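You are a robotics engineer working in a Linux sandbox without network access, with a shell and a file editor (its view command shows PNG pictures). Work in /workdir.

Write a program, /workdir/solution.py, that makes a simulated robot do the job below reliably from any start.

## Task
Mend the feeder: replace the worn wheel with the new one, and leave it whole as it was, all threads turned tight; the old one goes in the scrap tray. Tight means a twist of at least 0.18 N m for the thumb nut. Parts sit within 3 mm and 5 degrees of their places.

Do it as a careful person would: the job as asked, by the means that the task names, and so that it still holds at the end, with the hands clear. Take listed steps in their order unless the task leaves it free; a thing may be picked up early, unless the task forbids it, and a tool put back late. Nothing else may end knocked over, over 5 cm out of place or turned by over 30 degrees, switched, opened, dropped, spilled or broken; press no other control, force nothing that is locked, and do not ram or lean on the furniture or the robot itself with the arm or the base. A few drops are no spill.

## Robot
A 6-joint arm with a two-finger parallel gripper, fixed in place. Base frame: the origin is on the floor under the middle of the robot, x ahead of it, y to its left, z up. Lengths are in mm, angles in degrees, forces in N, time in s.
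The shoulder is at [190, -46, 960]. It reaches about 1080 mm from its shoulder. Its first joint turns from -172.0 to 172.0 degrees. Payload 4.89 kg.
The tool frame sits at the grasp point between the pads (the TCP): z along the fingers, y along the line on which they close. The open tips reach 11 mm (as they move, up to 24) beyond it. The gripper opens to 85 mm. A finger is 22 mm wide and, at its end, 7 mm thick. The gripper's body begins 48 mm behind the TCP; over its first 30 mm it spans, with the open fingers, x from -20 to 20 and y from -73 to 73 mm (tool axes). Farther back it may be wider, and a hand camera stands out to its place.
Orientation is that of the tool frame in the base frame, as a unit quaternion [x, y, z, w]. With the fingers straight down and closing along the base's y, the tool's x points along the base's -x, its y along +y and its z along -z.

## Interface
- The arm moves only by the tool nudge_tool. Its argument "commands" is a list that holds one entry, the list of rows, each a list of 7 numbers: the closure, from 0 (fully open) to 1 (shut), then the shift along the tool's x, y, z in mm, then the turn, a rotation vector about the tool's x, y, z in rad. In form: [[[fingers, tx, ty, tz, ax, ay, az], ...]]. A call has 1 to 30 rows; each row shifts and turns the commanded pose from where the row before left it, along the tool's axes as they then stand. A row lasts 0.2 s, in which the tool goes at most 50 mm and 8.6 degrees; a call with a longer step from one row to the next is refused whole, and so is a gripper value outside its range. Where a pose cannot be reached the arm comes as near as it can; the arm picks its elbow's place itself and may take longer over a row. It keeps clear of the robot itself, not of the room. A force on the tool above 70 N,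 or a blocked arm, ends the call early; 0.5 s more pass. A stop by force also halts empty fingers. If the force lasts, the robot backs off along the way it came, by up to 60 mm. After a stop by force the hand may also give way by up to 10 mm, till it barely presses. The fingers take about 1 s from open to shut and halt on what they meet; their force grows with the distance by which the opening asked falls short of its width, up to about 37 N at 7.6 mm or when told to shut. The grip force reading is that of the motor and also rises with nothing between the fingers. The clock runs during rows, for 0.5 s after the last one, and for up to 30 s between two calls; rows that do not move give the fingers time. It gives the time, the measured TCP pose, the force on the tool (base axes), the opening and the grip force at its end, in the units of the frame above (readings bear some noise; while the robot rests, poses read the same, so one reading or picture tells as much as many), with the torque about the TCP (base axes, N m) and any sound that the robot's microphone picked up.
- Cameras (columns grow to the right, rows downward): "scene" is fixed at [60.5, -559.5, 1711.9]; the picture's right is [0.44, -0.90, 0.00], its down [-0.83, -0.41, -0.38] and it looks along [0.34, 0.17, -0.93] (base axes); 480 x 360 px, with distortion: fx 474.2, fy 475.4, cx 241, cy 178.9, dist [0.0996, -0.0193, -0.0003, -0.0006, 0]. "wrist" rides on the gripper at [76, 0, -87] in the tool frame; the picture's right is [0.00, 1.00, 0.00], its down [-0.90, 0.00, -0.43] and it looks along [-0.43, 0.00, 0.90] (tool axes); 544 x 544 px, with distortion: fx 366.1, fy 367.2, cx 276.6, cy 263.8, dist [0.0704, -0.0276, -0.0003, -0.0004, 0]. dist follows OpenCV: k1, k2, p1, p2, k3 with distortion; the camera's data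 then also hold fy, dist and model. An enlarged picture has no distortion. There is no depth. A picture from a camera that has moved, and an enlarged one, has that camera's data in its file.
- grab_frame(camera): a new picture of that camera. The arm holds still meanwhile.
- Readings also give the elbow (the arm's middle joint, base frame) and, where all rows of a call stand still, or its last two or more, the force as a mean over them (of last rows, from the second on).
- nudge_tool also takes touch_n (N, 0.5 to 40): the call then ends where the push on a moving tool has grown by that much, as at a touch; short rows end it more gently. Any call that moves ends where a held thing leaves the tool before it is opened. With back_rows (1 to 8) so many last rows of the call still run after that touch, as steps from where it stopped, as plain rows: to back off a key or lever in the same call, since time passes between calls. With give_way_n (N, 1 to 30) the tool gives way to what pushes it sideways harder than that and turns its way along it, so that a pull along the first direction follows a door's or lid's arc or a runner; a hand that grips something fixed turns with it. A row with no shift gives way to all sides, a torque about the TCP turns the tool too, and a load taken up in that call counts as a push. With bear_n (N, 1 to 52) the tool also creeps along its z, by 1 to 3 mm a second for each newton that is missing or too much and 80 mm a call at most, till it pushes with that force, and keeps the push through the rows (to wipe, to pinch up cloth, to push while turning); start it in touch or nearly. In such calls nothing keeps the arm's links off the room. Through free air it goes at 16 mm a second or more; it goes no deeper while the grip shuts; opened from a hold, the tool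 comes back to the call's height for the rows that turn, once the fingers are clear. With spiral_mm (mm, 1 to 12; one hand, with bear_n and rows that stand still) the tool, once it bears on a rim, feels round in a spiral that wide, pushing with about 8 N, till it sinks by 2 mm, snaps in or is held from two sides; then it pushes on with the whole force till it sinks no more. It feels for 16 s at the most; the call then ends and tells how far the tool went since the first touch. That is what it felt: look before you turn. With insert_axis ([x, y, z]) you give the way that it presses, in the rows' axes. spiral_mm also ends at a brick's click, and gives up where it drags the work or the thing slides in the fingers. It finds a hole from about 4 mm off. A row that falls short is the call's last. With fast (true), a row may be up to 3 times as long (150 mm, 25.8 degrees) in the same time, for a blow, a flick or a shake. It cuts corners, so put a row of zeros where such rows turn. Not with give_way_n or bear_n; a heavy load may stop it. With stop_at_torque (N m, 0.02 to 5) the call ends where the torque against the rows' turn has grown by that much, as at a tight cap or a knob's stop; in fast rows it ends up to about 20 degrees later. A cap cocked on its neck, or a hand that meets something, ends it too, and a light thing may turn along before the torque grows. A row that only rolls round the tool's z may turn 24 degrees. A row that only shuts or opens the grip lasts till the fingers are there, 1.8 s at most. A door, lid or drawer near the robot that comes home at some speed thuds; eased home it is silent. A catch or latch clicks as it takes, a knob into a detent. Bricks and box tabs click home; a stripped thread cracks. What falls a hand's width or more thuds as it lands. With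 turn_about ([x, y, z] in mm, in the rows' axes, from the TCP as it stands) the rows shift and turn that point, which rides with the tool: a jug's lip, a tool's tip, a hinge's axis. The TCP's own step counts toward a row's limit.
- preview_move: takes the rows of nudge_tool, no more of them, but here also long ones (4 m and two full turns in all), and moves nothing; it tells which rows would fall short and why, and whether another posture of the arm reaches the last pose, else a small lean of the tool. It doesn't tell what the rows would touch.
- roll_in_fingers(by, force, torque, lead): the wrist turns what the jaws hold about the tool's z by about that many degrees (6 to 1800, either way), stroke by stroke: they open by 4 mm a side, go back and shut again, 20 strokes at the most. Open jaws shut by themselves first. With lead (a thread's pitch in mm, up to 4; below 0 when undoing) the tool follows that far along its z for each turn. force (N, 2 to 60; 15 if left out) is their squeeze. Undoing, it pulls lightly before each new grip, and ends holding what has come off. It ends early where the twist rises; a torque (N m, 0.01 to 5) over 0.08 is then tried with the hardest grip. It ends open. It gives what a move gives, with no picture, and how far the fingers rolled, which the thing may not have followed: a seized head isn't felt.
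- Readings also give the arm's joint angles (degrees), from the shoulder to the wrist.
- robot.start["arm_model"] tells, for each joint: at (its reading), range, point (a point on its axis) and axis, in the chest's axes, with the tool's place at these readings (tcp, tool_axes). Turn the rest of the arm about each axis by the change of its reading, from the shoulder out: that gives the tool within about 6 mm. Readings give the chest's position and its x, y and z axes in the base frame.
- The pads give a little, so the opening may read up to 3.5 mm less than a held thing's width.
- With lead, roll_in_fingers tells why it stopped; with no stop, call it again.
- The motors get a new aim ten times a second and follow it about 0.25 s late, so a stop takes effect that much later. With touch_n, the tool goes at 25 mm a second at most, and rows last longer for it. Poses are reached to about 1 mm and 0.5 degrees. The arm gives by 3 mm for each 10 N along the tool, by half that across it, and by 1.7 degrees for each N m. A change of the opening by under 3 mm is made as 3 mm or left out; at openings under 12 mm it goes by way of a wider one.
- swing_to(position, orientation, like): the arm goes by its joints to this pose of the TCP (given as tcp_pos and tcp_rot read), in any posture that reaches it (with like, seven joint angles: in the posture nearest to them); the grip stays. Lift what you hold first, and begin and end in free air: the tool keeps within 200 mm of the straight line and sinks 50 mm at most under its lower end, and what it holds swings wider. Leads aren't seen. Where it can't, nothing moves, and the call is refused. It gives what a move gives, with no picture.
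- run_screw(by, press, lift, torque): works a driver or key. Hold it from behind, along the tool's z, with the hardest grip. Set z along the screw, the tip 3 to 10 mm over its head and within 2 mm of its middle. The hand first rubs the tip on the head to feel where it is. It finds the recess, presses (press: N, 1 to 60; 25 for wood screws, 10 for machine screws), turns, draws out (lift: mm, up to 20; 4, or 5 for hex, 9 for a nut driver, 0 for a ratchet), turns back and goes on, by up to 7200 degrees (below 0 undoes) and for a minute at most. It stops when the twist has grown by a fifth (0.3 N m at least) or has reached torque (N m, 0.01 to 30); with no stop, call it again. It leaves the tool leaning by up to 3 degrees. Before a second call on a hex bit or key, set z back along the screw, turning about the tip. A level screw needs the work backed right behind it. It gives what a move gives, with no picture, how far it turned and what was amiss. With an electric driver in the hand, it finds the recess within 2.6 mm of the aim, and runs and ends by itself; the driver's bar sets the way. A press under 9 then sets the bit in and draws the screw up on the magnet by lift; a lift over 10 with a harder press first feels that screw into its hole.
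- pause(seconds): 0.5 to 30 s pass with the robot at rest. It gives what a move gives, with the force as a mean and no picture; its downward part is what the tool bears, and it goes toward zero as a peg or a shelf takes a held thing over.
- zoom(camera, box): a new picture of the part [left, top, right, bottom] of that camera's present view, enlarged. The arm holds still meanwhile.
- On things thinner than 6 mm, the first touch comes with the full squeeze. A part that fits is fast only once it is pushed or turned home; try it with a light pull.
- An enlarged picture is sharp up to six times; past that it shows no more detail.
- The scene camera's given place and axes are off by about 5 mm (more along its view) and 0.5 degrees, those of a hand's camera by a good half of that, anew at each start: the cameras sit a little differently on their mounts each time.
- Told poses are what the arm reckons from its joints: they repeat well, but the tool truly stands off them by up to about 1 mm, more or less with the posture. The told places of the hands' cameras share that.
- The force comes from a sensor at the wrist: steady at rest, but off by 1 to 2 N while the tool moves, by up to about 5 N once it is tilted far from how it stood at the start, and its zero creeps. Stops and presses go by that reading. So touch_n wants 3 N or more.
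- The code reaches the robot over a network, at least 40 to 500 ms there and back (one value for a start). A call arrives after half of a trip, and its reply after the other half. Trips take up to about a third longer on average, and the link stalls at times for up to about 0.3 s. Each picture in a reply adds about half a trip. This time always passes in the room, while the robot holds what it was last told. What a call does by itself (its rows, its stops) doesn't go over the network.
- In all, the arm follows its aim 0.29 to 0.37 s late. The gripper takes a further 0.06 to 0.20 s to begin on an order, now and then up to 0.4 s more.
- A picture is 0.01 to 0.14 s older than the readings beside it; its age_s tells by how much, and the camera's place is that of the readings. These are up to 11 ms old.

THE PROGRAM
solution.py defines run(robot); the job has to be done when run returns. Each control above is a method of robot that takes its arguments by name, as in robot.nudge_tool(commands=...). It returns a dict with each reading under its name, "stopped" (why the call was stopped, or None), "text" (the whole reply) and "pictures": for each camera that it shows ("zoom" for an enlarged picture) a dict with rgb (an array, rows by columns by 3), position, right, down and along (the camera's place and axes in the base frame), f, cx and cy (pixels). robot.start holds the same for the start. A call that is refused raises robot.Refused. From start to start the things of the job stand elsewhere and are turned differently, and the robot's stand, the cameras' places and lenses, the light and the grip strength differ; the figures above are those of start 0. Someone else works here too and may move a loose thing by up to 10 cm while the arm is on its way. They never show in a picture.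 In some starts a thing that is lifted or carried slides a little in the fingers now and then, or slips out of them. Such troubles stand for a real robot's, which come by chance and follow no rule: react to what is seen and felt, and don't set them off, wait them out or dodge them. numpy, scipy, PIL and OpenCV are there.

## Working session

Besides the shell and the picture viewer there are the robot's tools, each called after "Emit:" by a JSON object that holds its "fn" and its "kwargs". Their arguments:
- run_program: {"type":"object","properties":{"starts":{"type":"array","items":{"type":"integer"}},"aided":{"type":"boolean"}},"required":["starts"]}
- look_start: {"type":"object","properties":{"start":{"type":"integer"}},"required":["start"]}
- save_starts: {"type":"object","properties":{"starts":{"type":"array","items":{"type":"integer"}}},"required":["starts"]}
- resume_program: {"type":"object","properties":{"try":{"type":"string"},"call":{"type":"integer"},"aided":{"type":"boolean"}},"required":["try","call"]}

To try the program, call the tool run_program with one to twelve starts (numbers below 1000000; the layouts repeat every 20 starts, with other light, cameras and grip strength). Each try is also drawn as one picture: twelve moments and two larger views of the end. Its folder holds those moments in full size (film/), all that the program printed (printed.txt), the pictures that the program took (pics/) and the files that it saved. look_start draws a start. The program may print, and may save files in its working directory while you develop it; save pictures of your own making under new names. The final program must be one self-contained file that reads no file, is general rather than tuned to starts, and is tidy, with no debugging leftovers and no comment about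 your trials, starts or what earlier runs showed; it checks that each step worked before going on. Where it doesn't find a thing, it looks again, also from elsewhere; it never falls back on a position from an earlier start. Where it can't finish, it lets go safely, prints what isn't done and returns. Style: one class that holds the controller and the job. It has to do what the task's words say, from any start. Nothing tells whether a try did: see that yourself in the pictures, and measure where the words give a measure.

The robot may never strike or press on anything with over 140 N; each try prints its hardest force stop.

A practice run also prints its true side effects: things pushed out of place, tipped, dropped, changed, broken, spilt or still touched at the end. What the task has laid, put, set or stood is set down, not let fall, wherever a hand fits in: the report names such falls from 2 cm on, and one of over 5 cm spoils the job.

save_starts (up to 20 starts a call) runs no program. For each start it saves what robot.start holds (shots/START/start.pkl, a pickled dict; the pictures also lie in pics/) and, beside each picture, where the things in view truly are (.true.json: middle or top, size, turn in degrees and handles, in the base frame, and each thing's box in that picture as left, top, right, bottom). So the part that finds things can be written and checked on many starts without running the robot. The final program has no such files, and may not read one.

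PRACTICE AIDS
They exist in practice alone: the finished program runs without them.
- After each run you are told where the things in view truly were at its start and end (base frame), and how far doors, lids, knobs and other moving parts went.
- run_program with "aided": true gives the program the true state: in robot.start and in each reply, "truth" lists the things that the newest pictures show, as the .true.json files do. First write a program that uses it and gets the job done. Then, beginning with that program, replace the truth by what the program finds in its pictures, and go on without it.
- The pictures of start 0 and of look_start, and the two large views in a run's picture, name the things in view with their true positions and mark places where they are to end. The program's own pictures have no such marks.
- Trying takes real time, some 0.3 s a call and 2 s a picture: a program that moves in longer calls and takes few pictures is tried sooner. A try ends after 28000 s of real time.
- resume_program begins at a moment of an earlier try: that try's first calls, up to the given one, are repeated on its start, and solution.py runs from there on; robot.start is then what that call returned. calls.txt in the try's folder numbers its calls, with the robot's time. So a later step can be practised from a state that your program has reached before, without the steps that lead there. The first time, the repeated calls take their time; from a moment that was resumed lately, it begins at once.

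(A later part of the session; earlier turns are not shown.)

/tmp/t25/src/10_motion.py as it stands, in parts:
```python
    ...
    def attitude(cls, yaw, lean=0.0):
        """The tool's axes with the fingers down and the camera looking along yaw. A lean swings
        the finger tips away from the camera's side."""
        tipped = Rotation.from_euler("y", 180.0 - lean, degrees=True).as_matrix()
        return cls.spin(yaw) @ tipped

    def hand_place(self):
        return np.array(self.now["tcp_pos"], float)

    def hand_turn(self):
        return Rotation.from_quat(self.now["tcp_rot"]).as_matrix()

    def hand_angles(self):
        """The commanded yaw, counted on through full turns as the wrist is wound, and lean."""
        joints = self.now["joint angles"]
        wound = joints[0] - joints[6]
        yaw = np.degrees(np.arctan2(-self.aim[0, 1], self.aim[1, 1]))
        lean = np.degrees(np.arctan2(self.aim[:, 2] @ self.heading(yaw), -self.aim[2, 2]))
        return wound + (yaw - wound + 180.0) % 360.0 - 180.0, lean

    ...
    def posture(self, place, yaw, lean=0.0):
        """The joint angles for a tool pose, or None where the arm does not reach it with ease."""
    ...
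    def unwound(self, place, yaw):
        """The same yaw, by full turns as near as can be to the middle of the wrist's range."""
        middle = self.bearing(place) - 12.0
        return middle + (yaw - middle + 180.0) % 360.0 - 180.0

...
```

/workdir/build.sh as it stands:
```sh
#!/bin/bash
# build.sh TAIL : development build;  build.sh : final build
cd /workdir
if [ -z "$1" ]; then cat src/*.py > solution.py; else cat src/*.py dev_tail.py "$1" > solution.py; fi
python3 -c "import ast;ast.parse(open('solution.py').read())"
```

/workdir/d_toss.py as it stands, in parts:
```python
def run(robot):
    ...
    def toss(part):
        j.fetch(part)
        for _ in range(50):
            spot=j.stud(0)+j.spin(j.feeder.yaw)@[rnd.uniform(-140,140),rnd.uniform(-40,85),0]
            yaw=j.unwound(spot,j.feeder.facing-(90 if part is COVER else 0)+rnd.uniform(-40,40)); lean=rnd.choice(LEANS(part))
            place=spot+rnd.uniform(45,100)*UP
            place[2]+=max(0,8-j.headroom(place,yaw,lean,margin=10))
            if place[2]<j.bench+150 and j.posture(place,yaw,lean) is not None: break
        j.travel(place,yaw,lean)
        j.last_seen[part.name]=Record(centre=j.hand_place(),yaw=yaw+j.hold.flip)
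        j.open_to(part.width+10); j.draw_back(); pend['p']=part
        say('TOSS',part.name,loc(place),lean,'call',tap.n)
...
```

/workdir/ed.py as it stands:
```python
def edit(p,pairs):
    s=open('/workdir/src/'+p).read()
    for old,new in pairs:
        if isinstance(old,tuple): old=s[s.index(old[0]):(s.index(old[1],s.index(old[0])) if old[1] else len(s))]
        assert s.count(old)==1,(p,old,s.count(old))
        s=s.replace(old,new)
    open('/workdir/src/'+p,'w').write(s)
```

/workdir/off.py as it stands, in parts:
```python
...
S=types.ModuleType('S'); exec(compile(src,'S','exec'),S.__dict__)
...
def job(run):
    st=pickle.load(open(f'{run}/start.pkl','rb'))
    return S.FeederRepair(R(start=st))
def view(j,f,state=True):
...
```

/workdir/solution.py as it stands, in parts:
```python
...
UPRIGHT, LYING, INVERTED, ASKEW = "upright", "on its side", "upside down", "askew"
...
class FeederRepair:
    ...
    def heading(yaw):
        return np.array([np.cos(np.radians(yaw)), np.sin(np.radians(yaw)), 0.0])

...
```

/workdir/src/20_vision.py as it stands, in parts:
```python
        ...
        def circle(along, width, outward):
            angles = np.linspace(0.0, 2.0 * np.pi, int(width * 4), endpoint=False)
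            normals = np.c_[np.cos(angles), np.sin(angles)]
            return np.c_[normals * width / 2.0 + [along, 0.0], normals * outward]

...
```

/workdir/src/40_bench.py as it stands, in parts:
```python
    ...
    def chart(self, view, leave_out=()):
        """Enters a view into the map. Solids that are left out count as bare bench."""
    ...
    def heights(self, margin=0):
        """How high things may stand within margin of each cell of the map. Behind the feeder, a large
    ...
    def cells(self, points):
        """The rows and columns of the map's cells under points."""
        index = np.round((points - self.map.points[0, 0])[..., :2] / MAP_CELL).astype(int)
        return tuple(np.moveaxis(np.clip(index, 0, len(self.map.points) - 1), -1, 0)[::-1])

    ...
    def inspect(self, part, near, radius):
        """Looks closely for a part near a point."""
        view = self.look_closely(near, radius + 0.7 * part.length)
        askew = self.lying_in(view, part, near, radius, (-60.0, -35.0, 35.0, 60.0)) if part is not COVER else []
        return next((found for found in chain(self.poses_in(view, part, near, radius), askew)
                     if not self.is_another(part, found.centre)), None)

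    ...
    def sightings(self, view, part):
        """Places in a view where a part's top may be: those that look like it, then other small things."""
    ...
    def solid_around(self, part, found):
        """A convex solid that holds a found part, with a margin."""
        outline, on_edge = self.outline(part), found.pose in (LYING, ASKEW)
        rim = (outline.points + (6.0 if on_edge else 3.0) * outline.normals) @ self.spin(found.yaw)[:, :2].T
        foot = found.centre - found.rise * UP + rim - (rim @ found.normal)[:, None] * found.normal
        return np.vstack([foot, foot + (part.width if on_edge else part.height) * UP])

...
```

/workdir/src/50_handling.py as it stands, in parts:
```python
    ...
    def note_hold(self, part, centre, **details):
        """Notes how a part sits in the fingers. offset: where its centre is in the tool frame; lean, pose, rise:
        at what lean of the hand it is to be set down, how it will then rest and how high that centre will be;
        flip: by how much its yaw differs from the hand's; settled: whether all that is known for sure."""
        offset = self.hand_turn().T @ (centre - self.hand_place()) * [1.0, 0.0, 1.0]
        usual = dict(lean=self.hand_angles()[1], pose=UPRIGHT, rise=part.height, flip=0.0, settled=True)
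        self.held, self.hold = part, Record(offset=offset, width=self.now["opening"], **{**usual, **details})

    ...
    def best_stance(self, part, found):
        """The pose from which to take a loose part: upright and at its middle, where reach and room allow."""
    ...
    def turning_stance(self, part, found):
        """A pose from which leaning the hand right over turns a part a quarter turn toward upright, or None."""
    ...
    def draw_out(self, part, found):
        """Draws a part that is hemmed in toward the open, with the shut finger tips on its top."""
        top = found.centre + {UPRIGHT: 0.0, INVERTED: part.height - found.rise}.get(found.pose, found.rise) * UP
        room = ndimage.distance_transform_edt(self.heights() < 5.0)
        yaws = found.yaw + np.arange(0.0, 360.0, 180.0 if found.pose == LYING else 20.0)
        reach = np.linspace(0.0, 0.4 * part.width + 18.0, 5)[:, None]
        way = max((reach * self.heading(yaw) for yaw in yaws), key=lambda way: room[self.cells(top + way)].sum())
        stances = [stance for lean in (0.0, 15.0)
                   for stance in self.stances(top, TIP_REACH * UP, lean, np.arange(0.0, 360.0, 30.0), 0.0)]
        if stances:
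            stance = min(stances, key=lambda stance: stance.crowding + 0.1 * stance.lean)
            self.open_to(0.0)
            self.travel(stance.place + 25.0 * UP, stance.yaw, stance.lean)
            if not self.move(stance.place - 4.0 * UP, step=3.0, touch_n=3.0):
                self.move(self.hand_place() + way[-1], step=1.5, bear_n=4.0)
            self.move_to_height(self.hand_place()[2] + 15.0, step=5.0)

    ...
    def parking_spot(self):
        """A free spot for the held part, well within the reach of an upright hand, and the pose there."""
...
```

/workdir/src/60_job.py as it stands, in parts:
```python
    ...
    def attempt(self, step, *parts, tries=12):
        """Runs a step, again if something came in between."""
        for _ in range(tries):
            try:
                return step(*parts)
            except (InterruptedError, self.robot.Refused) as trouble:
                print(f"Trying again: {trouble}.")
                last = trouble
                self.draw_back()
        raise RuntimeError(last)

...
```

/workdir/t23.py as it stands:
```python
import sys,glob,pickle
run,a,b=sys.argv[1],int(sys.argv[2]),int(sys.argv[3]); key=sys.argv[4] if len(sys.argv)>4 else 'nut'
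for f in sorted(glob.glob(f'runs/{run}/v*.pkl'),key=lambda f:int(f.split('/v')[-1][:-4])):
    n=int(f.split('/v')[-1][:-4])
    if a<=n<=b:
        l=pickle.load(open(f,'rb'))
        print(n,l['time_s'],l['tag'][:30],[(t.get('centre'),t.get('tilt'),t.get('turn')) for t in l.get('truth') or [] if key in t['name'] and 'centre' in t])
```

Emit:
{"fn": "run_program", "kwargs": {"starts": [1,3,4,6,8,11,13,17], "aided": true}}

```text
start 1: the program crashed; ended at 0 s after 0 calls; force stops 0; side effects: none; picture: runs/020_start1/film.png
truly, at the start (base frame, mm): new wheel middle [633.0, 299.0, 748.0], turned -77.0 degrees; feeder cover middle [580.0, 355.0, 835.0], turned 0.0 degrees; thumb nut middle [538.0, 355.0, 846.0], turned 0.0 degrees; thumb nut middle [622.0, 355.0, 846.0], turned 0.0 degrees; worn wheel middle [580.0, 355.0, 809.0], turned 0.0 degrees; scrap tray top [498.0, 220.0, 744.0], turned -11.0 degrees; blue plug middle [55.0, 295.0, 746.0], turned -90.0 degrees; yellow plug middle [123.0, 233.0, 747.0], turned -90.0 degrees; feeder leaflet middle [501.0, 656.0, 873.0], turned -10.0 degrees; insulating tape middle [220.0, 745.0, 749.0], turned 180.0 degrees
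truly, at the end (base frame, mm): new wheel middle [633.0, 299.0, 748.0], turned -77.0 degrees; feeder cover middle [580.0, 355.0, 835.0], turned 0.0 degrees; thumb nut middle [538.0, 355.0, 846.0], turned 0.0 degrees; thumb nut middle [622.0, 355.0, 846.0], turned 0.0 degrees; worn wheel middle [580.0, 355.0, 809.0], turned 0.0 degrees; scrap tray top [498.0, 220.0, 744.0], turned -11.0 degrees; blue plug middle [55.0, 295.0, 746.0], turned -90.0 degrees; yellow plug middle [123.0, 233.0, 747.0], turned -90.0 degrees; feeder leaflet middle [501.0, 656.0, 873.0], turned -10.0 degrees; insulating tape middle [220.0, 745.0, 749.0], turned 180.0 degrees
Traceback (most recent call last):
  File "solution.py", line 1595
    if 'time_s' in l: s.tray=j.tray and (j.tray.centre,j.tray.yaw), last={k:v for k,v in l.items() if k not in ('pictures','truth','heard')}
                      ^^^^^^
SyntaxError: cannot assign to attribute here. Maybe you meant '==' instead of '='?

start 3: the program crashed; ended at 0 s after 0 calls; force stops 0; side effects: none; picture: runs/020_start3/film.png
truly, at the start (base frame, mm): new wheel middle [796.0, 322.0, 748.0], turned -155.0 degrees; feeder cover middle [630.0, 355.0, 835.0], turned 0.0 degrees; thumb nut middle [588.0, 355.0, 846.0], turned 0.0 degrees; thumb nut middle [672.0, 355.0, 846.0], turned 0.0 degrees; scrap tray top [454.0, 322.0, 744.0], turned -80.0 degrees; yellow plug middle [173.0, 233.0, 747.0], turned -90.0 degrees; blue plug middle [105.0, 295.0, 746.0], turned -90.0 degrees; scrap tray middle [454.0, 322.0, 752.0], turned -80.0 degrees
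truly, at the end (base frame, mm): new wheel middle [796.0, 322.0, 748.0], turned -155.0 degrees; feeder cover middle [630.0, 355.0, 835.0], turned 0.0 degrees; thumb nut middle [588.0, 355.0, 846.0], turned 0.0 degrees; thumb nut middle [672.0, 355.0, 846.0], turned 0.0 degrees; scrap tray top [454.0, 322.0, 744.0], turned -80.0 degrees; yellow plug middle [173.0, 233.0, 747.0], turned -90.0 degrees; blue plug middle [105.0, 295.0, 746.0], turned -90.0 degrees; scrap tray middle [454.0, 322.0, 752.0], turned -80.0 degrees
Traceback (most recent call last):
  File "solution.py", line 1595
    if 'time_s' in l: s.tray=j.tray and (j.tray.centre,j.tray.yaw), last={k:v for k,v in l.items() if k not in ('pictures','truth','heard')}
                      ^^^^^^
SyntaxError: cannot assign to attribute here. Maybe you meant '==' instead of '='?

start 4: the program crashed; ended at 0 s after 0 calls; force stops 0; side effects: none; picture: runs/020_start4/film.png
truly, at the start (base frame, mm): new wheel middle [594.0, 436.0, 748.0], turned -38.0 degrees; feeder cover middle [630.0, 355.0, 835.0], turned 0.0 degrees; thumb nut middle [588.0, 355.0, 846.0], turned 0.0 degrees; thumb nut middle [672.0, 355.0, 846.0], turned 0.0 degrees; worn wheel middle [630.0, 355.0, 809.0], turned 0.0 degrees; scrap tray top [460.0, 310.0, 744.0], turned 134.0 degrees; scrap tray middle [460.0, 310.0, 752.0], turned 134.0 degrees; yellow plug middle [173.0, 233.0, 747.0], turned -90.0 degrees
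truly, at the end (base frame, mm): new wheel middle [594.0, 436.0, 748.0], turned -38.0 degrees; feeder cover middle [630.0, 355.0, 835.0], turned 0.0 degrees; thumb nut middle [588.0, 355.0, 846.0], turned 0.0 degrees; thumb nut middle [672.0, 355.0, 846.0], turned 0.0 degrees; worn wheel middle [630.0, 355.0, 809.0], turned 0.0 degrees; scrap tray top [460.0, 310.0, 744.0], turned 134.0 degrees; scrap tray middle [460.0, 310.0, 752.0], turned 134.0 degrees; yellow plug middle [173.0, 233.0, 747.0], turned -90.0 degrees
Traceback (most recent call last):
  File "solution.py", line 1595
    if 'time_s' in l: s.tray=j.tray and (j.tray.centre,j.tray.yaw), last={k:v for k,v in l.items() if k not in ('pictures','truth','heard')}
                      ^^^^^^
SyntaxError: cannot assign to attribute here. Maybe you meant '==' instead of '='?

start 6: the program crashed; ended at 0 s after 0 calls; force stops 0; side effects: none; picture: runs/020_start6/film.png
truly, at the start (base frame, mm): new wheel middle [567.0, 270.0, 748.0], turned -124.0 degrees; feeder cover middle [630.0, 355.0, 835.0], turned 0.0 degrees; thumb nut middle [588.0, 355.0, 846.0], turned 0.0 degrees; thumb nut middle [672.0, 355.0, 846.0], turned 0.0 degrees; worn wheel middle [630.0, 355.0, 809.0], turned 0.0 degrees; scrap tray top [391.0, 399.0, 744.0], turned 13.0 degrees; insulating tape middle [270.0, 745.0, 749.0], turned 180.0 degrees; wiring chart middle [-100.0, 684.0, 873.0], turned 0.0 degrees; scrap tray middle [391.0, 399.0, 752.0], turned 13.0 degrees; blue plug middle [105.0, 295.0, 746.0], turned -90.0 degrees
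truly, at the end (base frame, mm): new wheel middle [567.0, 270.0, 748.0], turned -124.0 degrees; feeder cover middle [630.0, 355.0, 835.0], turned 0.0 degrees; thumb nut middle [588.0, 355.0, 846.0], turned 0.0 degrees; thumb nut middle [672.0, 355.0, 846.0], turned 0.0 degrees; worn wheel middle [630.0, 355.0, 809.0], turned 0.0 degrees; scrap tray top [391.0, 399.0, 744.0], turned 13.0 degrees; insulating tape middle [270.0, 745.0, 749.0], turned 180.0 degrees; wiring chart middle [-100.0, 684.0, 873.0], turned 0.0 degrees; scrap tray middle [391.0, 399.0, 752.0], turned 13.0 degrees; blue plug middle [105.0, 295.0, 746.0], turned -90.0 degrees
Traceback (most recent call last):
  File "solution.py", line 1595
    if 'time_s' in l: s.tray=j.tray and (j.tray.centre,j.tray.yaw), last={k:v for k,v in l.items() if k not in ('pictures','truth','heard')}
                      ^^^^^^
SyntaxError: cannot assign to attribute here. Maybe you meant '==' instead of '='?

start 8: the program crashed; ended at 0 s after 0 calls; force stops 0; side effects: none; picture: runs/020_start8/film.png
truly, at the start (base frame, mm): new wheel middle [504.0, -861.0, 748.0], turned 145.0 degrees; feeder cover middle [405.0, -680.0, 835.0], turned -90.0 degrees; thumb nut middle [405.0, -638.0, 846.0], turned -90.0 degrees; thumb nut middle [405.0, -722.0, 846.0], turned -90.0 degrees; scrap tray top [484.0, -584.0, 744.0], turned 104.0 degrees; wiring chart middle [734.0, 50.0, 873.0], turned -90.0 degrees; insulating tape middle [795.0, -320.0, 749.0], turned 90.0 degrees
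truly, at the end (base frame, mm): new wheel middle [504.0, -861.0, 748.0], turned 145.0 degrees; feeder cover middle [405.0, -680.0, 835.0], turned -90.0 degrees; thumb nut middle [405.0, -638.0, 846.0], turned -90.0 degrees; thumb nut middle [405.0, -722.0, 846.0], turned -90.0 degrees; scrap tray top [484.0, -584.0, 744.0], turned 104.0 degrees; wiring chart middle [734.0, 50.0, 873.0], turned -90.0 degrees; insulating tape middle [795.0, -320.0, 749.0], turned 90.0 degrees
Traceback (most recent call last):
  File "solution.py", line 1595
    if 'time_s' in l: s.tray=j.tray and (j.tray.centre,j.tray.yaw), last={k:v for k,v in l.items() if k not in ('pictures','truth','heard')}
                      ^^^^^^
SyntaxError: cannot assign to attribute here. Maybe you meant '==' instead of '='?

start 11: the program crashed; ended at 0 s after 0 calls; force stops 0; side effects: none; picture: runs/020_start11/film.png
truly, at the start (base frame, mm): new wheel middle [585.0, -579.0, 748.0], turned 169.0 degrees; feeder cover middle [505.0, -580.0, 835.0], turned -90.0 degrees; thumb nut middle [505.0, -538.0, 846.0], turned -90.0 degrees; thumb nut middle [505.0, -622.0, 846.0], turned -90.0 degrees; scrap tray top [453.0, -434.0, 744.0], turned -171.0 degrees; blue plug middle [445.0, -55.0, 746.0], turned 180.0 degrees; yellow plug middle [383.0, -123.0, 747.0], turned 180.0 degrees; wiring chart middle [834.0, 150.0, 873.0], turned -90.0 degrees
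truly, at the end (base frame, mm): new wheel middle [585.0, -579.0, 748.0], turned 169.0 degrees; feeder cover middle [505.0, -580.0, 835.0], turned -90.0 degrees; thumb nut middle [505.0, -538.0, 846.0], turned -90.0 degrees; thumb nut middle [505.0, -622.0, 846.0], turned -90.0 degrees; scrap tray top [453.0, -434.0, 744.0], turned -171.0 degrees; blue plug middle [445.0, -55.0, 746.0], turned 180.0 degrees; yellow plug middle [383.0, -123.0, 747.0], turned 180.0 degrees; wiring chart middle [834.0, 150.0, 873.0], turned -90.0 degrees
Traceback (most recent call last):
  File "solution.py", line 1595
    if 'time_s' in l: s.tray=j.tray and (j.tray.centre,j.tray.yaw), last={k:v for k,v in l.items() if k not in ('pictures','truth','heard')}
                      ^^^^^^
SyntaxError: cannot assign to attribute here. Maybe you meant '==' instead of '='?

start 13: the program crashed; ended at 0 s after 0 calls; force stops 0; side effects: none; picture: runs/020_start13/film.png
truly, at the start (base frame, mm): new wheel middle [371.0, -488.0, 748.0], turned -65.0 degrees; feeder cover middle [455.0, -580.0, 835.0], turned -90.0 degrees; thumb nut middle [455.0, -538.0, 846.0], turned -90.0 degrees; thumb nut middle [455.0, -622.0, 846.0], turned -90.0 degrees; scrap tray top [463.0, -389.0, 744.0], turned -82.0 degrees; yellow plug middle [333.0, -123.0, 747.0], turned -180.0 degrees; blue plug middle [395.0, -54.0, 746.0], turned -180.0 degrees; scrap tray middle [463.0, -389.0, 752.0], turned -82.0 degrees
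truly, at the end (base frame, mm): new wheel middle [371.0, -488.0, 748.0], turned -65.0 degrees; feeder cover middle [455.0, -580.0, 835.0], turned -90.0 degrees; thumb nut middle [455.0, -538.0, 846.0], turned -90.0 degrees; thumb nut middle [455.0, -622.0, 846.0], turned -90.0 degrees; scrap tray top [463.0, -389.0, 744.0], turned -82.0 degrees; yellow plug middle [333.0, -123.0, 747.0], turned -180.0 degrees; blue plug middle [395.0, -54.0, 746.0], turned -180.0 degrees; scrap tray middle [463.0, -389.0, 752.0], turned -82.0 degrees
Traceback (most recent call last):
  File "solution.py", line 1595
    if 'time_s' in l: s.tray=j.tray and (j.tray.centre,j.tray.yaw), last={k:v for k,v in l.items() if k not in ('pictures','truth','heard')}
                      ^^^^^^
SyntaxError: cannot assign to attribute here. Maybe you meant '==' instead of '='?

start 17: the program crashed; ended at 0 s after 0 calls; force stops 0; side effects: none; picture: runs/020_start17/film.png
truly, at the start (base frame, mm): new wheel middle [459.0, -825.0, 748.0], turned 40.0 degrees; spacer bush middle [505.0, -630.0, 824.0], turned -90.0 degrees; feeder cover middle [505.0, -630.0, 835.0], turned -90.0 degrees; thumb nut middle [505.0, -588.0, 846.0], turned -90.0 degrees; thumb nut middle [505.0, -672.0, 846.0], turned -90.0 degrees; worn wheel middle [505.0, -630.0, 809.0], turned -90.0 degrees; scrap tray top [468.0, -494.0, 744.0], turned -171.0 degrees; yellow plug middle [383.0, -173.0, 747.0], turned -180.0 degrees; blue plug middle [445.0, -104.0, 746.0], turned -180.0 degrees; scrap tray middle [468.0, -494.0, 752.0], turned -171.0 degrees
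truly, at the end (base frame, mm): new wheel middle [459.0, -825.0, 748.0], turned 40.0 degrees; spacer bush middle [505.0, -630.0, 824.0], turned -90.0 degrees; feeder cover middle [505.0, -630.0, 835.0], turned -90.0 degrees; thumb nut middle [505.0, -588.0, 846.0], turned -90.0 degrees; thumb nut middle [505.0, -672.0, 846.0], turned -90.0 degrees; worn wheel middle [505.0, -630.0, 809.0], turned -90.0 degrees; scrap tray top [468.0, -494.0, 744.0], turned -171.0 degrees; yellow plug middle [383.0, -173.0, 747.0], turned -180.0 degrees; blue plug middle [445.0, -104.0, 746.0], turned -180.0 degrees; scrap tray middle [468.0, -494.0, 752.0], turned -171.0 degrees
Traceback (most recent call last):
  File "solution.py", line 1595
    if 'time_s' in l: s.tray=j.tray and (j.tray.centre,j.tray.yaw), last={k:v for k,v in l.items() if k not in ('pictures','truth','heard')}
                      ^^^^^^
SyntaxError: cannot assign to attribute here. Maybe you meant '==' instead of '='?
```

```bash
cd /workdir; sed -i "s/s\.tray=j\.tray and (j\.tray\.centre,j\.tray\.yaw), last={k:v/s.last={k:v/" dev_tail.py; ./build.sh d_toss.py && echo built; rm -rf runs/020_*; cat > t30.py <<'E'
from off import *
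P={p.name:p for p in (*S.NUTS,S.COVER,S.BUSH,S.WORN_WHEEL,S.NEW_WHEEL)}
ims=[]
for r,n,z,name in (('019_start3',693,693,'cover'),('019_start5',352,354,'left thumb nut'),('019_start18',811,813,'cover')):
    r='runs/'+r; j=job(r); v=view(j,f'{r}/v{n:03d}.pkl'); part=P[name]; j.chart(v)
    print('tray',j.tray.centre,round(j.tray.yaw),[(t.get('top'),t.get('yaw')) for t in v.truth if 'tray' in t['name'] and 'top' in t])
    s=j.sightings(v,part); print(name,s)
    zz=view(j,f'{r}/v{z:03d}.pkl',False); j.look_closely=lambda *a: zz
    f=j.inspect(part,s[0],18.); print(f)
    if not f: continue
    j.chart(v,[j.solid_around(part,f)]); st=j.best_stance(part,f); print(st, j.turning_stance(part,f))
    j.aim=j.attitude(st.yaw,st.lean); j.now['tcp_pos']=st.place; j.now['tcp_rot']=S.Rotation.from_matrix(j.aim).as_quat(); j.now['opening']=part.width
    j.note_hold(part,st.centre,lean=st.level_lean,pose=S.LYING if f.pose==S.ASKEW else f.pose,rise=f.rise,settled=False)
    print(' normal after levelling',j.attitude(st.yaw,st.level_lean)@j.aim.T@f.normal, j.parking_spot())
    j.held=None; log=[]
    j.open_to=lambda w:None; j.travel=lambda *a:log.append(a); j.move=lambda *a,**k:log.append((a[0]-j.hand_place(),k)); j.draw_out(part,f); print(log)
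    h=j.heights(); c=j.cells(f.centre); im=cv2.applyColorMap(np.clip(h*3+40*(h>0),0,255).astype(np.uint8),cv2.COLORMAP_JET); im[h==0]=90
    cv2.circle(im,(int(c[1]),int(c[0])),2,(255,255,255),-1); ims.append(cv2.resize(im[c[0]-70:c[0]+70,c[1]-70:c[1]+70][::-1],(420,420),interpolation=0))
cv2.imwrite('m.png',np.hstack(ims))
E
python3 t30.py 2>&1 | cut -c1-420
```

```text
built
tray [452.38 323.85 765.3 ] 100 [([444.0, 324.0, 744.0], -80.0)]
cover [array([500.43, 350.76, 771.55])]
namespace(pose='upright', centre=array([500.44, 350.77, 771.5 ]), rise=8.0, yaw=np.float64(9.806434713400805), normal=array([0.31, 0.06, 0.95]))
namespace(place=array([500.44, 350.77, 787.4 ]), yaw=np.float64(9.80643471340079), lean=0.0, crowding=np.float64(0.0), width=40.0, centre=array([500.44, 350.77, 771.5 ]), depth=np.float64(6.4), level_lean=np.float64(18.404446796359718), cost=np.float64(3.735004109705869)) None
 normal after levelling [-0.  0.  1.] (array([779.49, 435.49, 740.3 ]), namespace(place=array([774.47, 435.51, 763.39]), yaw=np.float64(-0.1361662070802936), lean=np.float64(18.404446796359718), crowding=np.float64(0.0)))
[(array([500.44, 350.77, 820.5 ]), np.float64(0.0), 0.0), (array([0. , 0. , 4.1]), {'step': 3.0, 'touch_n': 3.0}), (array([21.94, 25.97,  0.  ]), {'step': 1.5, 'bear_n': 4.0}), (array([ 0.,  0., 15.]), {'step': 5.0})]
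tray [ 487.73 -479.83  764.4 ] 33 [([488.0, -479.0, 744.0], 33.0)]
left thumb nut [array([ 455.16, -554.95,  754.4 ]), array([ 477.96, -531.64,  758.4 ])]
None
tray [343.23 307.06 765.1 ] 152 []
cover [array([529.26, 435.78, 748.15])]
namespace(pose='upright', centre=array([529.23, 436.01, 748.52]), rise=8.0, yaw=np.float64(163.98343153526724), normal=array([-0., -0.,  1.]))
namespace(place=array([514.16, 440.34, 766.99]), yaw=np.float64(-16.016568464732757), lean=26.0, crowding=np.float64(94.9893429185541), width=40.0, centre=array([529.23, 436.01, 748.52]), depth=np.float64(-1.1708015865784338), level_lean=np.float64(25.999819666901892), cost=np.float64(101.98933391294048)) None
 normal after levelling [-0. -0.  1.] (array([379.74, 475.39, 740.1 ]), namespace(place=array([371.87, 461.83, 766.57]), yaw=np.float64(59.88399977393732), lean=np.float64(25.999819666901892), crowding=np.float64(0.0)))
[(array([529.23, 436.01, 797.52]), np.float64(60.0), 0.0), (array([15.07, -4.33,  1.53]), {'step': 3.0, 'touch_n': 3.0}), (array([33.92,  2.36,  0.  ]), {'step': 1.5, 'bear_n': 4.0}), (array([ 0.,  0., 15.]), {'step': 5.0})]
```

View /workdir/m.png

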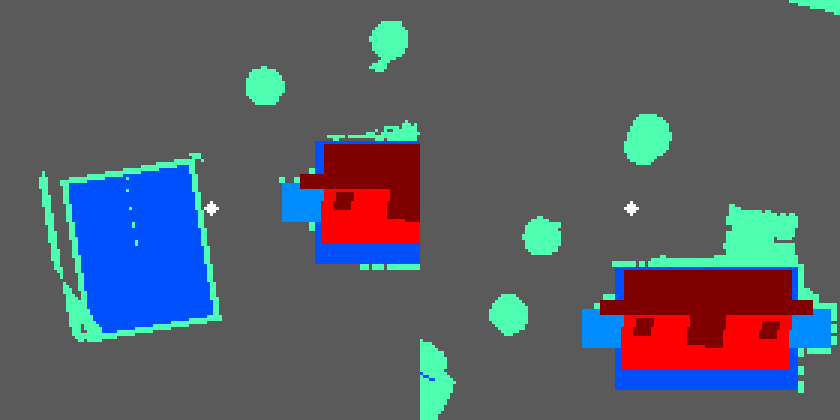

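```bash
cd /workdir; python3 - <<'E'
from ed import edit
edit('50_handling.py',[
(('        room = ndimage.distance_transform_edt(self.heights() < 5.0)','        stances = [stance for lean in (0.0, 15.0)'),
'''        burden, rim = ndimage.gaussian_filter(np.minimum(self.heights(), 80.0), 6.0), self.solid_around(part, found)
        yaws = found.yaw + np.arange(0.0, 360.0, 180.0 if found.pose == LYING else 20.0)
        way = min(((0.4 * part.width + 18.0) * self.heading(yaw) for yaw in yaws),
                  key=lambda way: sum(burden[self.cells(rim + share * way)].sum() for share in (0.3, 0.6, 1.0)))
'''),
('self.hand_place() + way[-1]','self.hand_place() + way'),
])
E
python3 t30.py 2>&1 | tail -1 | cut -c1-420; ./build.sh d_toss.py && echo built; python3 -m pyflakes solution.py 2>&1 | head
```

```text
[(array([529.23, 436.01, 797.52]), np.float64(60.0), 0.0), (array([15.07, -4.33,  1.53]), {'step': 3.0, 'touch_n': 3.0}), (array([-27.5 ,  19.99,   0.  ]), {'step': 1.5, 'bear_n': 4.0}), (array([ 0.,  0., 15.]), {'step': 5.0})]
built
python3.13: No module named pyflakes
```

Emit:
{"fn": "run_program", "kwargs": {"starts": [1,3,4,6,8,11,13,17], "aided": true}}

```text
start 1: the simulator could not run this start; take another

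start 3: the simulator could not run this start; take another

start 4: the program ran to its end; ended at 2454 s after 1552 calls; force stops 0; side effects: none; picture: runs/021_start4/film.png
truly, at the start (base frame, mm): new wheel middle [594.0, 436.0, 748.0], turned -38.0 degrees; feeder cover middle [630.0, 355.0, 835.0], turned 0.0 degrees; thumb nut middle [588.0, 355.0, 846.0], turned 0.0 degrees; thumb nut middle [672.0, 355.0, 846.0], turned 0.0 degrees; worn wheel middle [630.0, 355.0, 809.0], turned 0.0 degrees; scrap tray top [460.0, 310.0, 744.0], turned 134.0 degrees; scrap tray middle [460.0, 310.0, 752.0], turned 134.0 degrees; yellow plug middle [173.0, 233.0, 747.0], turned -90.0 degrees
truly, at the end (base frame, mm): new wheel middle [611.0, 359.0, 812.0], turned -126.0 degrees; spacer bush middle [620.0, 274.0, 747.0], turned -108.0 degrees; feeder cover middle [810.0, 355.0, 744.0], turned 150.0 degrees; thumb nut middle [500.0, 387.0, 747.0], turned -78.0 degrees; thumb nut middle [660.0, 444.0, 747.0], turned -50.0 degrees; worn wheel middle [459.0, 309.0, 752.0], turned -22.0 degrees; scrap tray top [458.0, 308.0, 744.0], turned 134.0 degrees; scrap tray middle [458.0, 308.0, 752.0], turned 134.0 degrees; feeder leaflet middle [665.0, 642.0, 873.0], turned 17.0 degrees
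left thumb nut 1/1; right thumb nut 1/1; cover 6/6; spacer bush 2/2; new wheel FAILED at toss 2: the fingers met something on their way down 1552

start 6: the program ran to its end; ended at 1715 s after 1018 calls; force stops 0; side effects: feeder cover on the floor; picture: runs/021_start6/film.png
truly, at the start (base frame, mm): new wheel middle [567.0, 270.0, 748.0], turned -124.0 degrees; feeder cover middle [630.0, 355.0, 835.0], turned 0.0 degrees; thumb nut middle [588.0, 355.0, 846.0], turned 0.0 degrees; thumb nut middle [672.0, 355.0, 846.0], turned 0.0 degrees; worn wheel middle [630.0, 355.0, 809.0], turned 0.0 degrees; scrap tray top [391.0, 399.0, 744.0], turned 13.0 degrees; insulating tape middle [270.0, 745.0, 749.0], turned 180.0 degrees; wiring chart middle [-100.0, 684.0, 873.0], turned 0.0 degrees; scrap tray middle [391.0, 399.0, 752.0], turned 13.0 degrees; blue plug middle [105.0, 295.0, 746.0], turned -90.0 degrees
truly, at the end (base frame, mm): new wheel middle [521.0, 416.0, 748.0], turned 97.0 degrees; spacer bush middle [606.0, 375.0, 810.0], turned 91.0 degrees; thumb nut middle [500.0, 355.0, 747.0], turned 137.0 degrees; thumb nut middle [611.0, 467.0, 747.0], turned -92.0 degrees; worn wheel middle [392.0, 398.0, 752.0], turned -28.0 degrees; scrap tray top [392.0, 399.0, 744.0], turned 13.0 degrees; scrap tray middle [392.0, 399.0, 752.0], turned 13.0 degrees; feeder leaflet middle [671.0, 658.0, 873.0], turned 14.0 degrees; yellow plug middle [173.0, 233.0, 747.0], turned -90.0 degrees
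left thumb nut 1/1; right thumb nut 1/1; cover FAILED at toss 4: the cover was not found 387; spacer bush FAILED at toss 1: the fingers met something on their way down 894; new wheel 2/2

start 8: the program ran to its end; ended at 1810 s after 1070 calls; force stops 0; side effects: none; picture: runs/021_start8/film.png
truly, at the start (base frame, mm): new wheel middle [504.0, -861.0, 748.0], turned 145.0 degrees; feeder cover middle [405.0, -680.0, 835.0], turned -90.0 degrees; thumb nut middle [405.0, -638.0, 846.0], turned -90.0 degrees; thumb nut middle [405.0, -722.0, 846.0], turned -90.0 degrees; scrap tray top [484.0, -584.0, 744.0], turned 104.0 degrees; wiring chart middle [734.0, 50.0, 873.0], turned -90.0 degrees; insulating tape middle [795.0, -320.0, 749.0], turned 90.0 degrees
truly, at the end (base frame, mm): spacer bush middle [447.0, -473.0, 753.0], turned -129.0 degrees; feeder cover middle [395.0, -449.0, 744.0], turned -141.0 degrees; thumb nut middle [363.0, -550.0, 747.0], turned -121.0 degrees; thumb nut middle [428.0, -609.0, 752.0], turned -40.0 degrees; worn wheel middle [442.0, -520.0, 752.0], turned -69.0 degrees; scrap tray top [442.0, -521.0, 744.0], turned 113.0 degrees
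left thumb nut 1/1; right thumb nut FAILED at toss 1: the hand met something on its way down 424; cover 6/6; spacer bush FAILED at toss 2: the fingers met something on their way down 924; new wheel FAILED at toss 1: the new wheel was not found 1070

start 11: the program ran to its end; ended at 1827 s after 872 calls; force stops 0; side effects: none; picture: runs/021_start11/film.png
truly, at the start (base frame, mm): new wheel middle [585.0, -579.0, 748.0], turned 169.0 degrees; feeder cover middle [505.0, -580.0, 835.0], turned -90.0 degrees; thumb nut middle [505.0, -538.0, 846.0], turned -90.0 degrees; thumb nut middle [505.0, -622.0, 846.0], turned -90.0 degrees; scrap tray top [453.0, -434.0, 744.0], turned -171.0 degrees; blue plug middle [445.0, -55.0, 746.0], turned 180.0 degrees; yellow plug middle [383.0, -123.0, 747.0], turned 180.0 degrees; wiring chart middle [834.0, 150.0, 873.0], turned -90.0 degrees
truly, at the end (base frame, mm): new wheel middle [585.0, -579.0, 748.0], turned 169.0 degrees; spacer bush middle [505.0, -580.0, 824.0], turned -90.0 degrees; feeder cover middle [516.0, -590.0, 833.0], turned -90.0 degrees; thumb nut middle [565.0, -470.0, 747.0], turned -44.0 degrees; thumb nut middle [415.0, -550.0, 747.0], turned -162.0 degrees; worn wheel middle [505.0, -580.0, 809.0], turned -90.0 degrees; scrap tray top [453.0, -434.0, 744.0], turned -171.0 degrees; scrap tray middle [453.0, -434.0, 752.0], turned -171.0 degrees; feeder leaflet middle [739.0, -573.0, 873.0], turned -94.0 degrees
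left thumb nut 1/1; right thumb nut 1/1; cover FAILED at toss 1: the cover was not found 682; spacer bush FAILED at toss 1: the fingers met something on their way down 757; new wheel FAILED at toss 1: the hand met something on its way down 866

start 13: the program ran to its end; ended at 2442 s after 1455 calls; force stops 3, the hardest at 147 N; side effects: feeder bush on the floor; feeder worn is still touched; picture: runs/021_start13/film.png
truly, at the start (base frame, mm): new wheel middle [371.0, -488.0, 748.0], turned -65.0 degrees; feeder cover middle [455.0, -580.0, 835.0], turned -90.0 degrees; thumb nut middle [455.0, -538.0, 846.0], turned -90.0 degrees; thumb nut middle [455.0, -622.0, 846.0], turned -90.0 degrees; scrap tray top [463.0, -389.0, 744.0], turned -82.0 degrees; yellow plug middle [333.0, -123.0, 747.0], turned -180.0 degrees; blue plug middle [395.0, -54.0, 746.0], turned -180.0 degrees; scrap tray middle [463.0, -389.0, 752.0], turned -82.0 degrees
truly, at the end (base frame, mm): new wheel middle [371.0, -488.0, 748.0], turned -65.0 degrees; feeder cover middle [527.0, -438.0, 759.0], turned -79.0 degrees; thumb nut middle [365.0, -578.0, 747.0], turned 29.0 degrees; thumb nut middle [455.0, -720.0, 747.0], turned -160.0 degrees; worn wheel middle [504.0, -438.0, 902.0], turned -153.0 degrees; scrap tray top [504.0, -438.0, 744.0], turned -79.0 degrees; scrap tray middle [504.0, -438.0, 752.0], turned -79.0 degrees; feeder leaflet middle [697.0, -598.0, 873.0], turned -82.0 degrees; insulating tape middle [845.0, -220.0, 749.0], turned 90.0 degrees
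left thumb nut 1/1; right thumb nut 1/1; cover FAILED at toss 2: the cover had to be drawn into the open 556; spacer bush FAILED at toss 1: the spacer bush was not found 1110; new wheel FAILED at toss 1: the worn wheel did not get into the tray 1455

start 17: the simulator could not run this start; take another
```

```bash
cd /workdir; ls -d runs/021*; for k in 1 3 17; do ls runs/021_start$k 2>/dev/null | wc -l; done; for k in 13 11; do echo == $k; grep -v heard runs/021_start$k/toss.txt | cut -c1-75 | sed 's/Trying again: //' | awk '{$1=$1};1' | tr '\n' '|' | cut -c1-2600; echo; done; grep -n "stopped" runs/021_start13/log.txt | grep -v "changed by as much\|torque\|twist" | cut -c1-260 | head
```

```text
runs/021_start1
runs/021_start11
runs/021_start13
runs/021_start17
runs/021_start3
runs/021_start4
runs/021_start6
runs/021_start8
284
154
298
== 13
99 the left thumb nut slipped out of the fingers.|TOSS left thumb nut [-34 -27 115] -35 call 125|landed ('[ 0 -89 31]', 179)|171 the left thumb nut slipped out of the fingers.|in hand at 191|TOSS right thumb nut [ 78 38 112] 0 call 249|landed ('[79 37 7]', 0)|in hand at 268|TOSS cover [ 11 -2 143] 0 call 293|landed ('[ 24 -78 16]', 12)|321 the cover had to be drawn into the open.|in hand at 342|TOSS cover [-114 16 108] 0 call 348|landed ('[-175 27 21]', 13)|364 the fingers did not close on the cover.|382 the fingers did not close on the cover.|398 the cover had to be drawn into the open.|416 the fingers did not close on the cover.|434 the fingers did not close on the cover.|450 the cover had to be drawn into the open.|468 the fingers did not close on the cover.|486 the fingers did not close on the cover.|502 the cover had to be drawn into the open.|520 the fingers did not close on the cover.|538 the fingers did not close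 on the cover.|554 the cover had to be drawn into the open.|FAILED the cover had to be drawn into the open|TOSS spacer bush [-49 -10 104] -35 call 572|landed ('[ 208 -116 -733]', 0)|709 the arm was stopped: stopped in row 4: the force on|724 the fingers met something on their way down.|738 the arm was stopped: stopped in row 4: the force on|757 the fingers met something on their way down.|912 the fingers met something on their way down.|926 the arm was stopped: stopped in row 5: the force on|FAILED the spacer bush was not found|1130 the worn wheel did not come to stand where it shou|1136 the worn wheel did not come to stand where it shou|1167 the worn wheel did not get into the tray.|1199 the worn wheel did not get into the tray.|1231 the worn wheel did not get into the tray.|1263 the worn wheel did not get into the tray.|1295 the worn wheel did not get into the tray.|1327 the worn wheel did not get into the tray.|1359 the worn wheel did not get into the tray.|1391 the worn wheel did not get into the tray.|1423 the worn wheel did not get into the tray.|1455 the worn wheel did not get into the tray.|FAILED the worn wheel did not get into the tray|

== 11
TOSS left thumb nut [ 89 4 128] -35 call 101|landed ('[177 -62 41]', 129)|122 the left thumb nut did not come to stand where it s|123 row 1 steps farther than a row can; nothing moved.|131 row 1 steps farther than a row can; nothing moved.|162 row 1 steps farther than a row can; nothing moved.|193 row 1 steps farther than a row can; nothing moved.|200 row 1 steps farther than a row can; nothing moved.|203 row 1 steps farther than a row can; nothing moved.|in hand at 277|TOSS right thumb nut [135 75 57] 0 call 335|landed ('[134 76 7]', 0)|in hand at 354|TOSS cover [ 2 1 143] 0 call 378|landed ('[ 5 11 93]', 74)|409 the fingers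 did not close on the cover.|464 the fingers did not close on the cover.|530 the fingers did not close on the cover.|596 the fingers did not close on the cover.|FAILED the cover was not found|687 the fingers met something on their way down.|693 the fingers met something on their way down.|699 the fingers met something on their way down.|705 the fingers met something on their way down.|711 the fingers met something on their way down.|717 the fingers met something on their way down.|723 the fingers met something on their way down.|730 the fingers met something on their way down.|736 the fingers met something on their way down.|742 the fingers met something on their way down.|748 the fingers met something on their way down.|755 the fingers met something on their way down.|FAILED the fingers met something on their way down|764 the fingers met something on their way down.|773 the hand met something on its way down.|782 the fingers met something on their way down.|791 the hand met something on its way down.|800 the fingers met something on their way down.|809 the hand met something on its way down.|819 the fingers met something on their way down.|828 the hand met something on its way down.|837 the hand met something on its way down.|846 the hand met something on its way down.|855 the hand met something on its way down.|864 the hand met something on its way down.|FAILED the hand met something on its way down|

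87:99 t180.9 nudg travel<toss p[418.1, -468.9, 806.6] j7=-32.2 F[0.5, -0.1, -0.5] Mz0.0 o0.0/32  stopped in row 20: the held thing left the tool; the command 
162:171 t304.7 nudg travel<park<stand_up<pick_up p[369.0, -604.9, 801.1] j7=-47.9 F[0.5, 0.3, -0.7] Mz-0.05 o0.0/32  stopped in row 5: the held thing left the tool; the commande 
690:709 t1326.8 nudg travel<grasp<stand_up<pick_up p[535.9, 23.3, 851.6] j7=94.5 F[-3.3, -0.7, 5.5] Mz-0.07 o28.5/0  stopped in row 4: the force on the tool passed its limit at  {'stops so far': '1, the hardest at 94 N'}
721:738 t1376.4 nudg travel<grasp<stand_up<pick_up p[535.8, 10.5, 844.5] j7=74.4 F[-2.4, 0.0, 3.9] Mz0.01 o28.5/0  stopped in row 4: the force on the tool passed its limit at  {'stops so far': '2, the hardest at 147 N'}
887:926 t1691.8 nudg travel<grasp<stand_up<pick_up p[540.6, 11.3, 835.5] j7=-14.1 F[-1.4, 0.4, 6.1] Mz-0.01 o24.0/0  stopped in row 5: the force on the tool passed its limit at  {'stops so far': '3, the hardest at 147 N'}
```

```bash
cd /workdir; cat > lg.py <<'E'
import sys,re
# lg.py RUN a b : compact log
r,a,b=sys.argv[1],int(sys.argv[2]),int(sys.argv[3]); n=0
for l in open(f'runs/{r}/log.txt'):
    if l[0].isdigit(): n=int(l.split()[0])
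    if a<=n<=b:
        if l[0].isdigit():
            if re.search(r' (grab|zoom) |overlook|draw_back',l) and len(sys.argv)<5: continue
            l=re.sub(r' t[\d.]+ nudg| Mz\S+|\{\'touch_n.*?\}|the force on the tool.*|\{\'stops.*','',l)
        elif 'draw_back' in l: continue
        print(re.sub(r'\s+',' ',l)[:165])
E
python3 lg.py 021_start11 103 135; python3 t23.py 021_start11 103 135 | cut -c1-120
```

```text
 # sightings 'left thumb nut', [[ 435.32, -789.71, 755. ], [ 633.27, -775.14, 755. ]] 
 # inspect 'left thumb nut', [ 435.32, -789.71, 755. ], [ 0.28, -3.44, -10. ], 'upside down', 0, 0 
110 open_to<grasp<stand_up<pick_up p[434.6, -789.7, 930.1] j7=-8.8 F[0.2, 0.0, 0.3] o36.5/0 
111 travel<grasp<stand_up<pick_up p[427.1, -793.5, 905.2] j7=-81.6 F[-0.6, -1.1, 0.3] o36.5/0 
112 travel<grasp<stand_up<pick_up p[426.7, -793.4, 797.4] j7=-81.6 F[-0.7, -1.2, -0.1] o36.5/0 
113 reach_down<grasp<stand_up<pick_up p[426.8, -792.9, 766.4] j7=-81.5 F[0.1, -1.4, 1.0] o36.5/0 
114 open_to<squeeze<grasp<stand_up p[426.8, -793.1, 766.7] j7=-82.1 F[-0.2, -1.7, 1.0] o25.6/45 
 # note_hold 'left thumb nut', [ 5.3 , -0. , 22.81], 35.0 
115 move_to_height<grasp<stand_up<pick_up p[427.0, -792.9, 788.7] j7=-82.2 F[-0.2, -1.5, -0.5] o25.6/46 
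 # grasp 'left thumb nut', 'upside down', [ 426.89, -793.16, 767.04], 0, 35.0, 0.0 
116 move_to_height<travel<park<stand_up p[427.0, -792.7, 797.0] j7=-82.1 F[-0.5, -1.4, -0.4] o25.6/44 
117 travel<park<stand_up<pick_up p[442.4, -766.8, 799.6] j7=12.6 F[0.6, 0.3, -0.5] o25.6/45 {'out of reach, approached as far as the arm can': 'row 16 (row 16: joint
120 move_to_height<set_down<park<stand_up p[442.0, -766.4, 797.5] j7=13.7 F[0.1, 0.1, 0.3] o25.6/45 {'out of reach, approached as far as the arm can': 'row 1 (row 1:
121 move_to_height<set_down<park<stand_up p[440.2, -769.1, 778.7] j7=14.4 F[0.0, 0.0, 0.2] o25.6/45 {'out of reach, approached as far as the arm can': 'row 12 (row 1
122 move_to_height<set_down<park<stand_up p[441.0, -766.5, 790.3] j7=14.5 F[0.7, 0.5, -0.1] o25.6/45 
123 move_to_height<travel<park p[440.8, -765.0, 797.3] j7=14.5 F[0.3, 0.3, -0.2] o25.6/44 
124 travel<park p[440.5, -762.6, 797.4] j7=16.2 F[0.1, -0.2, 0.2] o25.6/45 {'out of reach, approached as far as the arm can': 'row 1 (row 1: joint 3 at its end (1 is
127 move_to_height<set_down<park p[439.6, -762.7, 794.6] j7=17.4 F[0.3, 0.4, 0.4] o25.6/44 {'out of reach, approached as far as the arm can': 'row 1 (row 1: joint 3 
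128 move_to_height<set_down<park p[437.1, -767.4, 773.1] j7=17.8 F[0.8, 0.1, 4.1] o25.6/44 stopped in row 16: 
129 open_to<set_down<park p[437.1, -767.4, 771.0] j7=17.8 F[0.4, 0.4, 0.7] o36.5/0 
130 move_to_height<set_down<park p[436.8, -767.8, 796.2] j7=16.4 F[0.6, 0.7, -0.7] o36.5/0 
104 199.2 look<l<overlook<all_sightings []
107 205.9 look<l<overlook<find []
109 207.7 look_closely<inspect<find<stan []
119 255.3 look<l<park<stand_up [([442.0, -757.0, 781.0], 129, None), ([505.0, -622.0, 846.0], 0, None)]
126 318.5 look<l<park [([440.0, -753.0, 779.0], 128, None), ([505.0, -622.0, 846.0], 0, None)]
```

```bash
cd /workdir; grep -m2 "out of reach" runs/021_start11/log.txt | cut -c150-700; grep -c "out of reach" runs/0{16,18,19,21}_*/log.txt | grep -v ":0"; cat > t31.py <<'E'
from off import *
r='runs/021_start11'; j=job(r); print(j.robot.start['arm_model']['range'])
for n in (107,119,126):
    v=view(j,f'{r}/v{n:03d}.pkl'); j.aim=j.hand_turn(); print(n,j.now['joint angles'],j.now['tcp_pos'],np.round(j.hand_angles(),1))
v=view(j,f'{r}/v119.pkl'); j.aim=j.hand_turn(); j.now['joint angles']=list(j.now['joint angles']); print(j.hold)
spot,st=j.parking_spot(); print(spot,st,j.posture(st.place,st.yaw,st.lean))
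a=np.r_[427.0, -792.7, 797.0, j.unwound(spot,0),35.]
for yaw in range(-220,100,20): print(yaw,[ (None if (p:=j.posture(st.place,yaw,l)) is None else np.round(p[[3,4,5,6]]).tolist()) for l in (35,0,-30,-54)])
E
python3 t31.py
```

```text
s the arm can': 'row 16 (row 16: joint 3 at its end (1 is at the shoulder); short by 1.0 mm and 5.0 degrees)'}
as far as the arm can': 'row 1 (row 1: joint 3 at its end (1 is at the shoulder); short by 6.0 mm and 4.0 degrees)'}
runs/018_start12/log.txt:1
runs/018_start7/log.txt:1
runs/019_start12/log.txt:1
runs/019_start19/log.txt:2
runs/021_start1/log.txt:3
runs/021_start11/log.txt:22
[[-170.0, 170.0], [-95.0, 112.0], [0.0, 0.0], [2.0, 164.0], [-66.0, 273.0], [-170.0, 170.0], [-175.0, 175.0]]
107 [-73.5, 60.8, 0.0, 28.5, 89.5, 89.9, -8.8] [434.6, -789.7, 930.1] [-64.6   0.2]
119 [-73.5, 81.5, 0.0, 3.2, 69.5, 86.5, 12.6] [442.3, -766.8, 799.5] [-86.6 -15.6]
126 [-73.6, 80.7, 0.0, 5.1, 69.6, 86.4, 16.2] [440.4, -762.6, 797.2] [-90.2 -16.6]
namespace(offset=array([ 5.3 , -0.  , 22.81]), width=25.6, lean=-54.0, pose='on its side', rise=12.2, flip=0.0, settled=False)
[ 474.89 -740.26  740.  ] namespace(place=array([ 456.07, -750.8 ,  761.32]), yaw=np.float64(-150.7308595608829), lean=-54.0, crowding=np.float64(0.0)) [-83.89  73.46   0.    35.89  80.93  41.95  53.95]
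-220 [None, [51.0, 113.0, 90.0, 149.0], [78.0, 159.0, 73.0, 148.0], [85.0, 193.0, 59.0, 154.0]]
-200 [None, [51.0, 113.0, 90.0, 129.0], [73.0, 147.0, 65.0, 125.0], [80.0, 173.0, 44.0, 130.0]]
-180 [None, [51.0, 113.0, 90.0, 109.0], [65.0, 130.0, 61.0, 102.0], [70.0, 139.0, 36.0, 98.0]]
-160 [[40.0, 104.0, 125.0, 100.0], [51.0, 113.0, 90.0, 89.0], [53.0, 111.0, 60.0, 79.0], [50.0, 99.0, 38.0, 66.0]]
-140 [[56.0, 129.0, 124.0, 75.0], [51.0, 113.0, 90.0, 69.0], [36.0, 91.0, 64.0, 58.0], None]
-120 [[67.0, 149.0, 119.0, 51.0], [51.0, 113.0, 90.0, 49.0], None, None]
-100 [[75.0, 164.0, 109.0, 29.0], [51.0, 113.0, 90.0, 29.0], None, None]
-80 [[80.0, 172.0, 96.0, 9.0], [51.0, 113.0, 90.0, 9.0], None, None]
-60 [[82.0, 173.0, 82.0, -11.0], [51.0, 113.0, 90.0, -11.0], None, None]
-40 [[80.0, 166.0, 70.0, -32.0], [51.0, 113.0, 90.0, -31.0], None, None]
-20 [[76.0, 152.0, 60.0, -54.0], [51.0, 113.0, 90.0, -51.0], None, None]
0 [[67.0, 132.0, 56.0, -79.0], [51.0, 113.0, 90.0, -71.0], None, None]
20 [[53.0, 109.0, 56.0, -103.0], [51.0, 113.0, 90.0, -91.0], [42.0, 106.0, 120.0, -82.0], [30.0, 92.0, 142.0, -71.0]]
40 [[33.0, 85.0, 60.0, -125.0], [51.0, 113.0, 90.0, -111.0], [56.0, 127.0, 119.0, -105.0], [55.0, 136.0, 143.0, -104.0]]
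60 [None, [51.0, 113.0, 90.0, -131.0], [66.0, 145.0, 114.0, -128.0], [68.0, 170.0, 135.0, -134.0]]
80 [None, [51.0, 113.0, 90.0, -151.0], [73.0, 157.0, 106.0, -150.0], [77.0, 190.0, 119.0, -156.0]]
```

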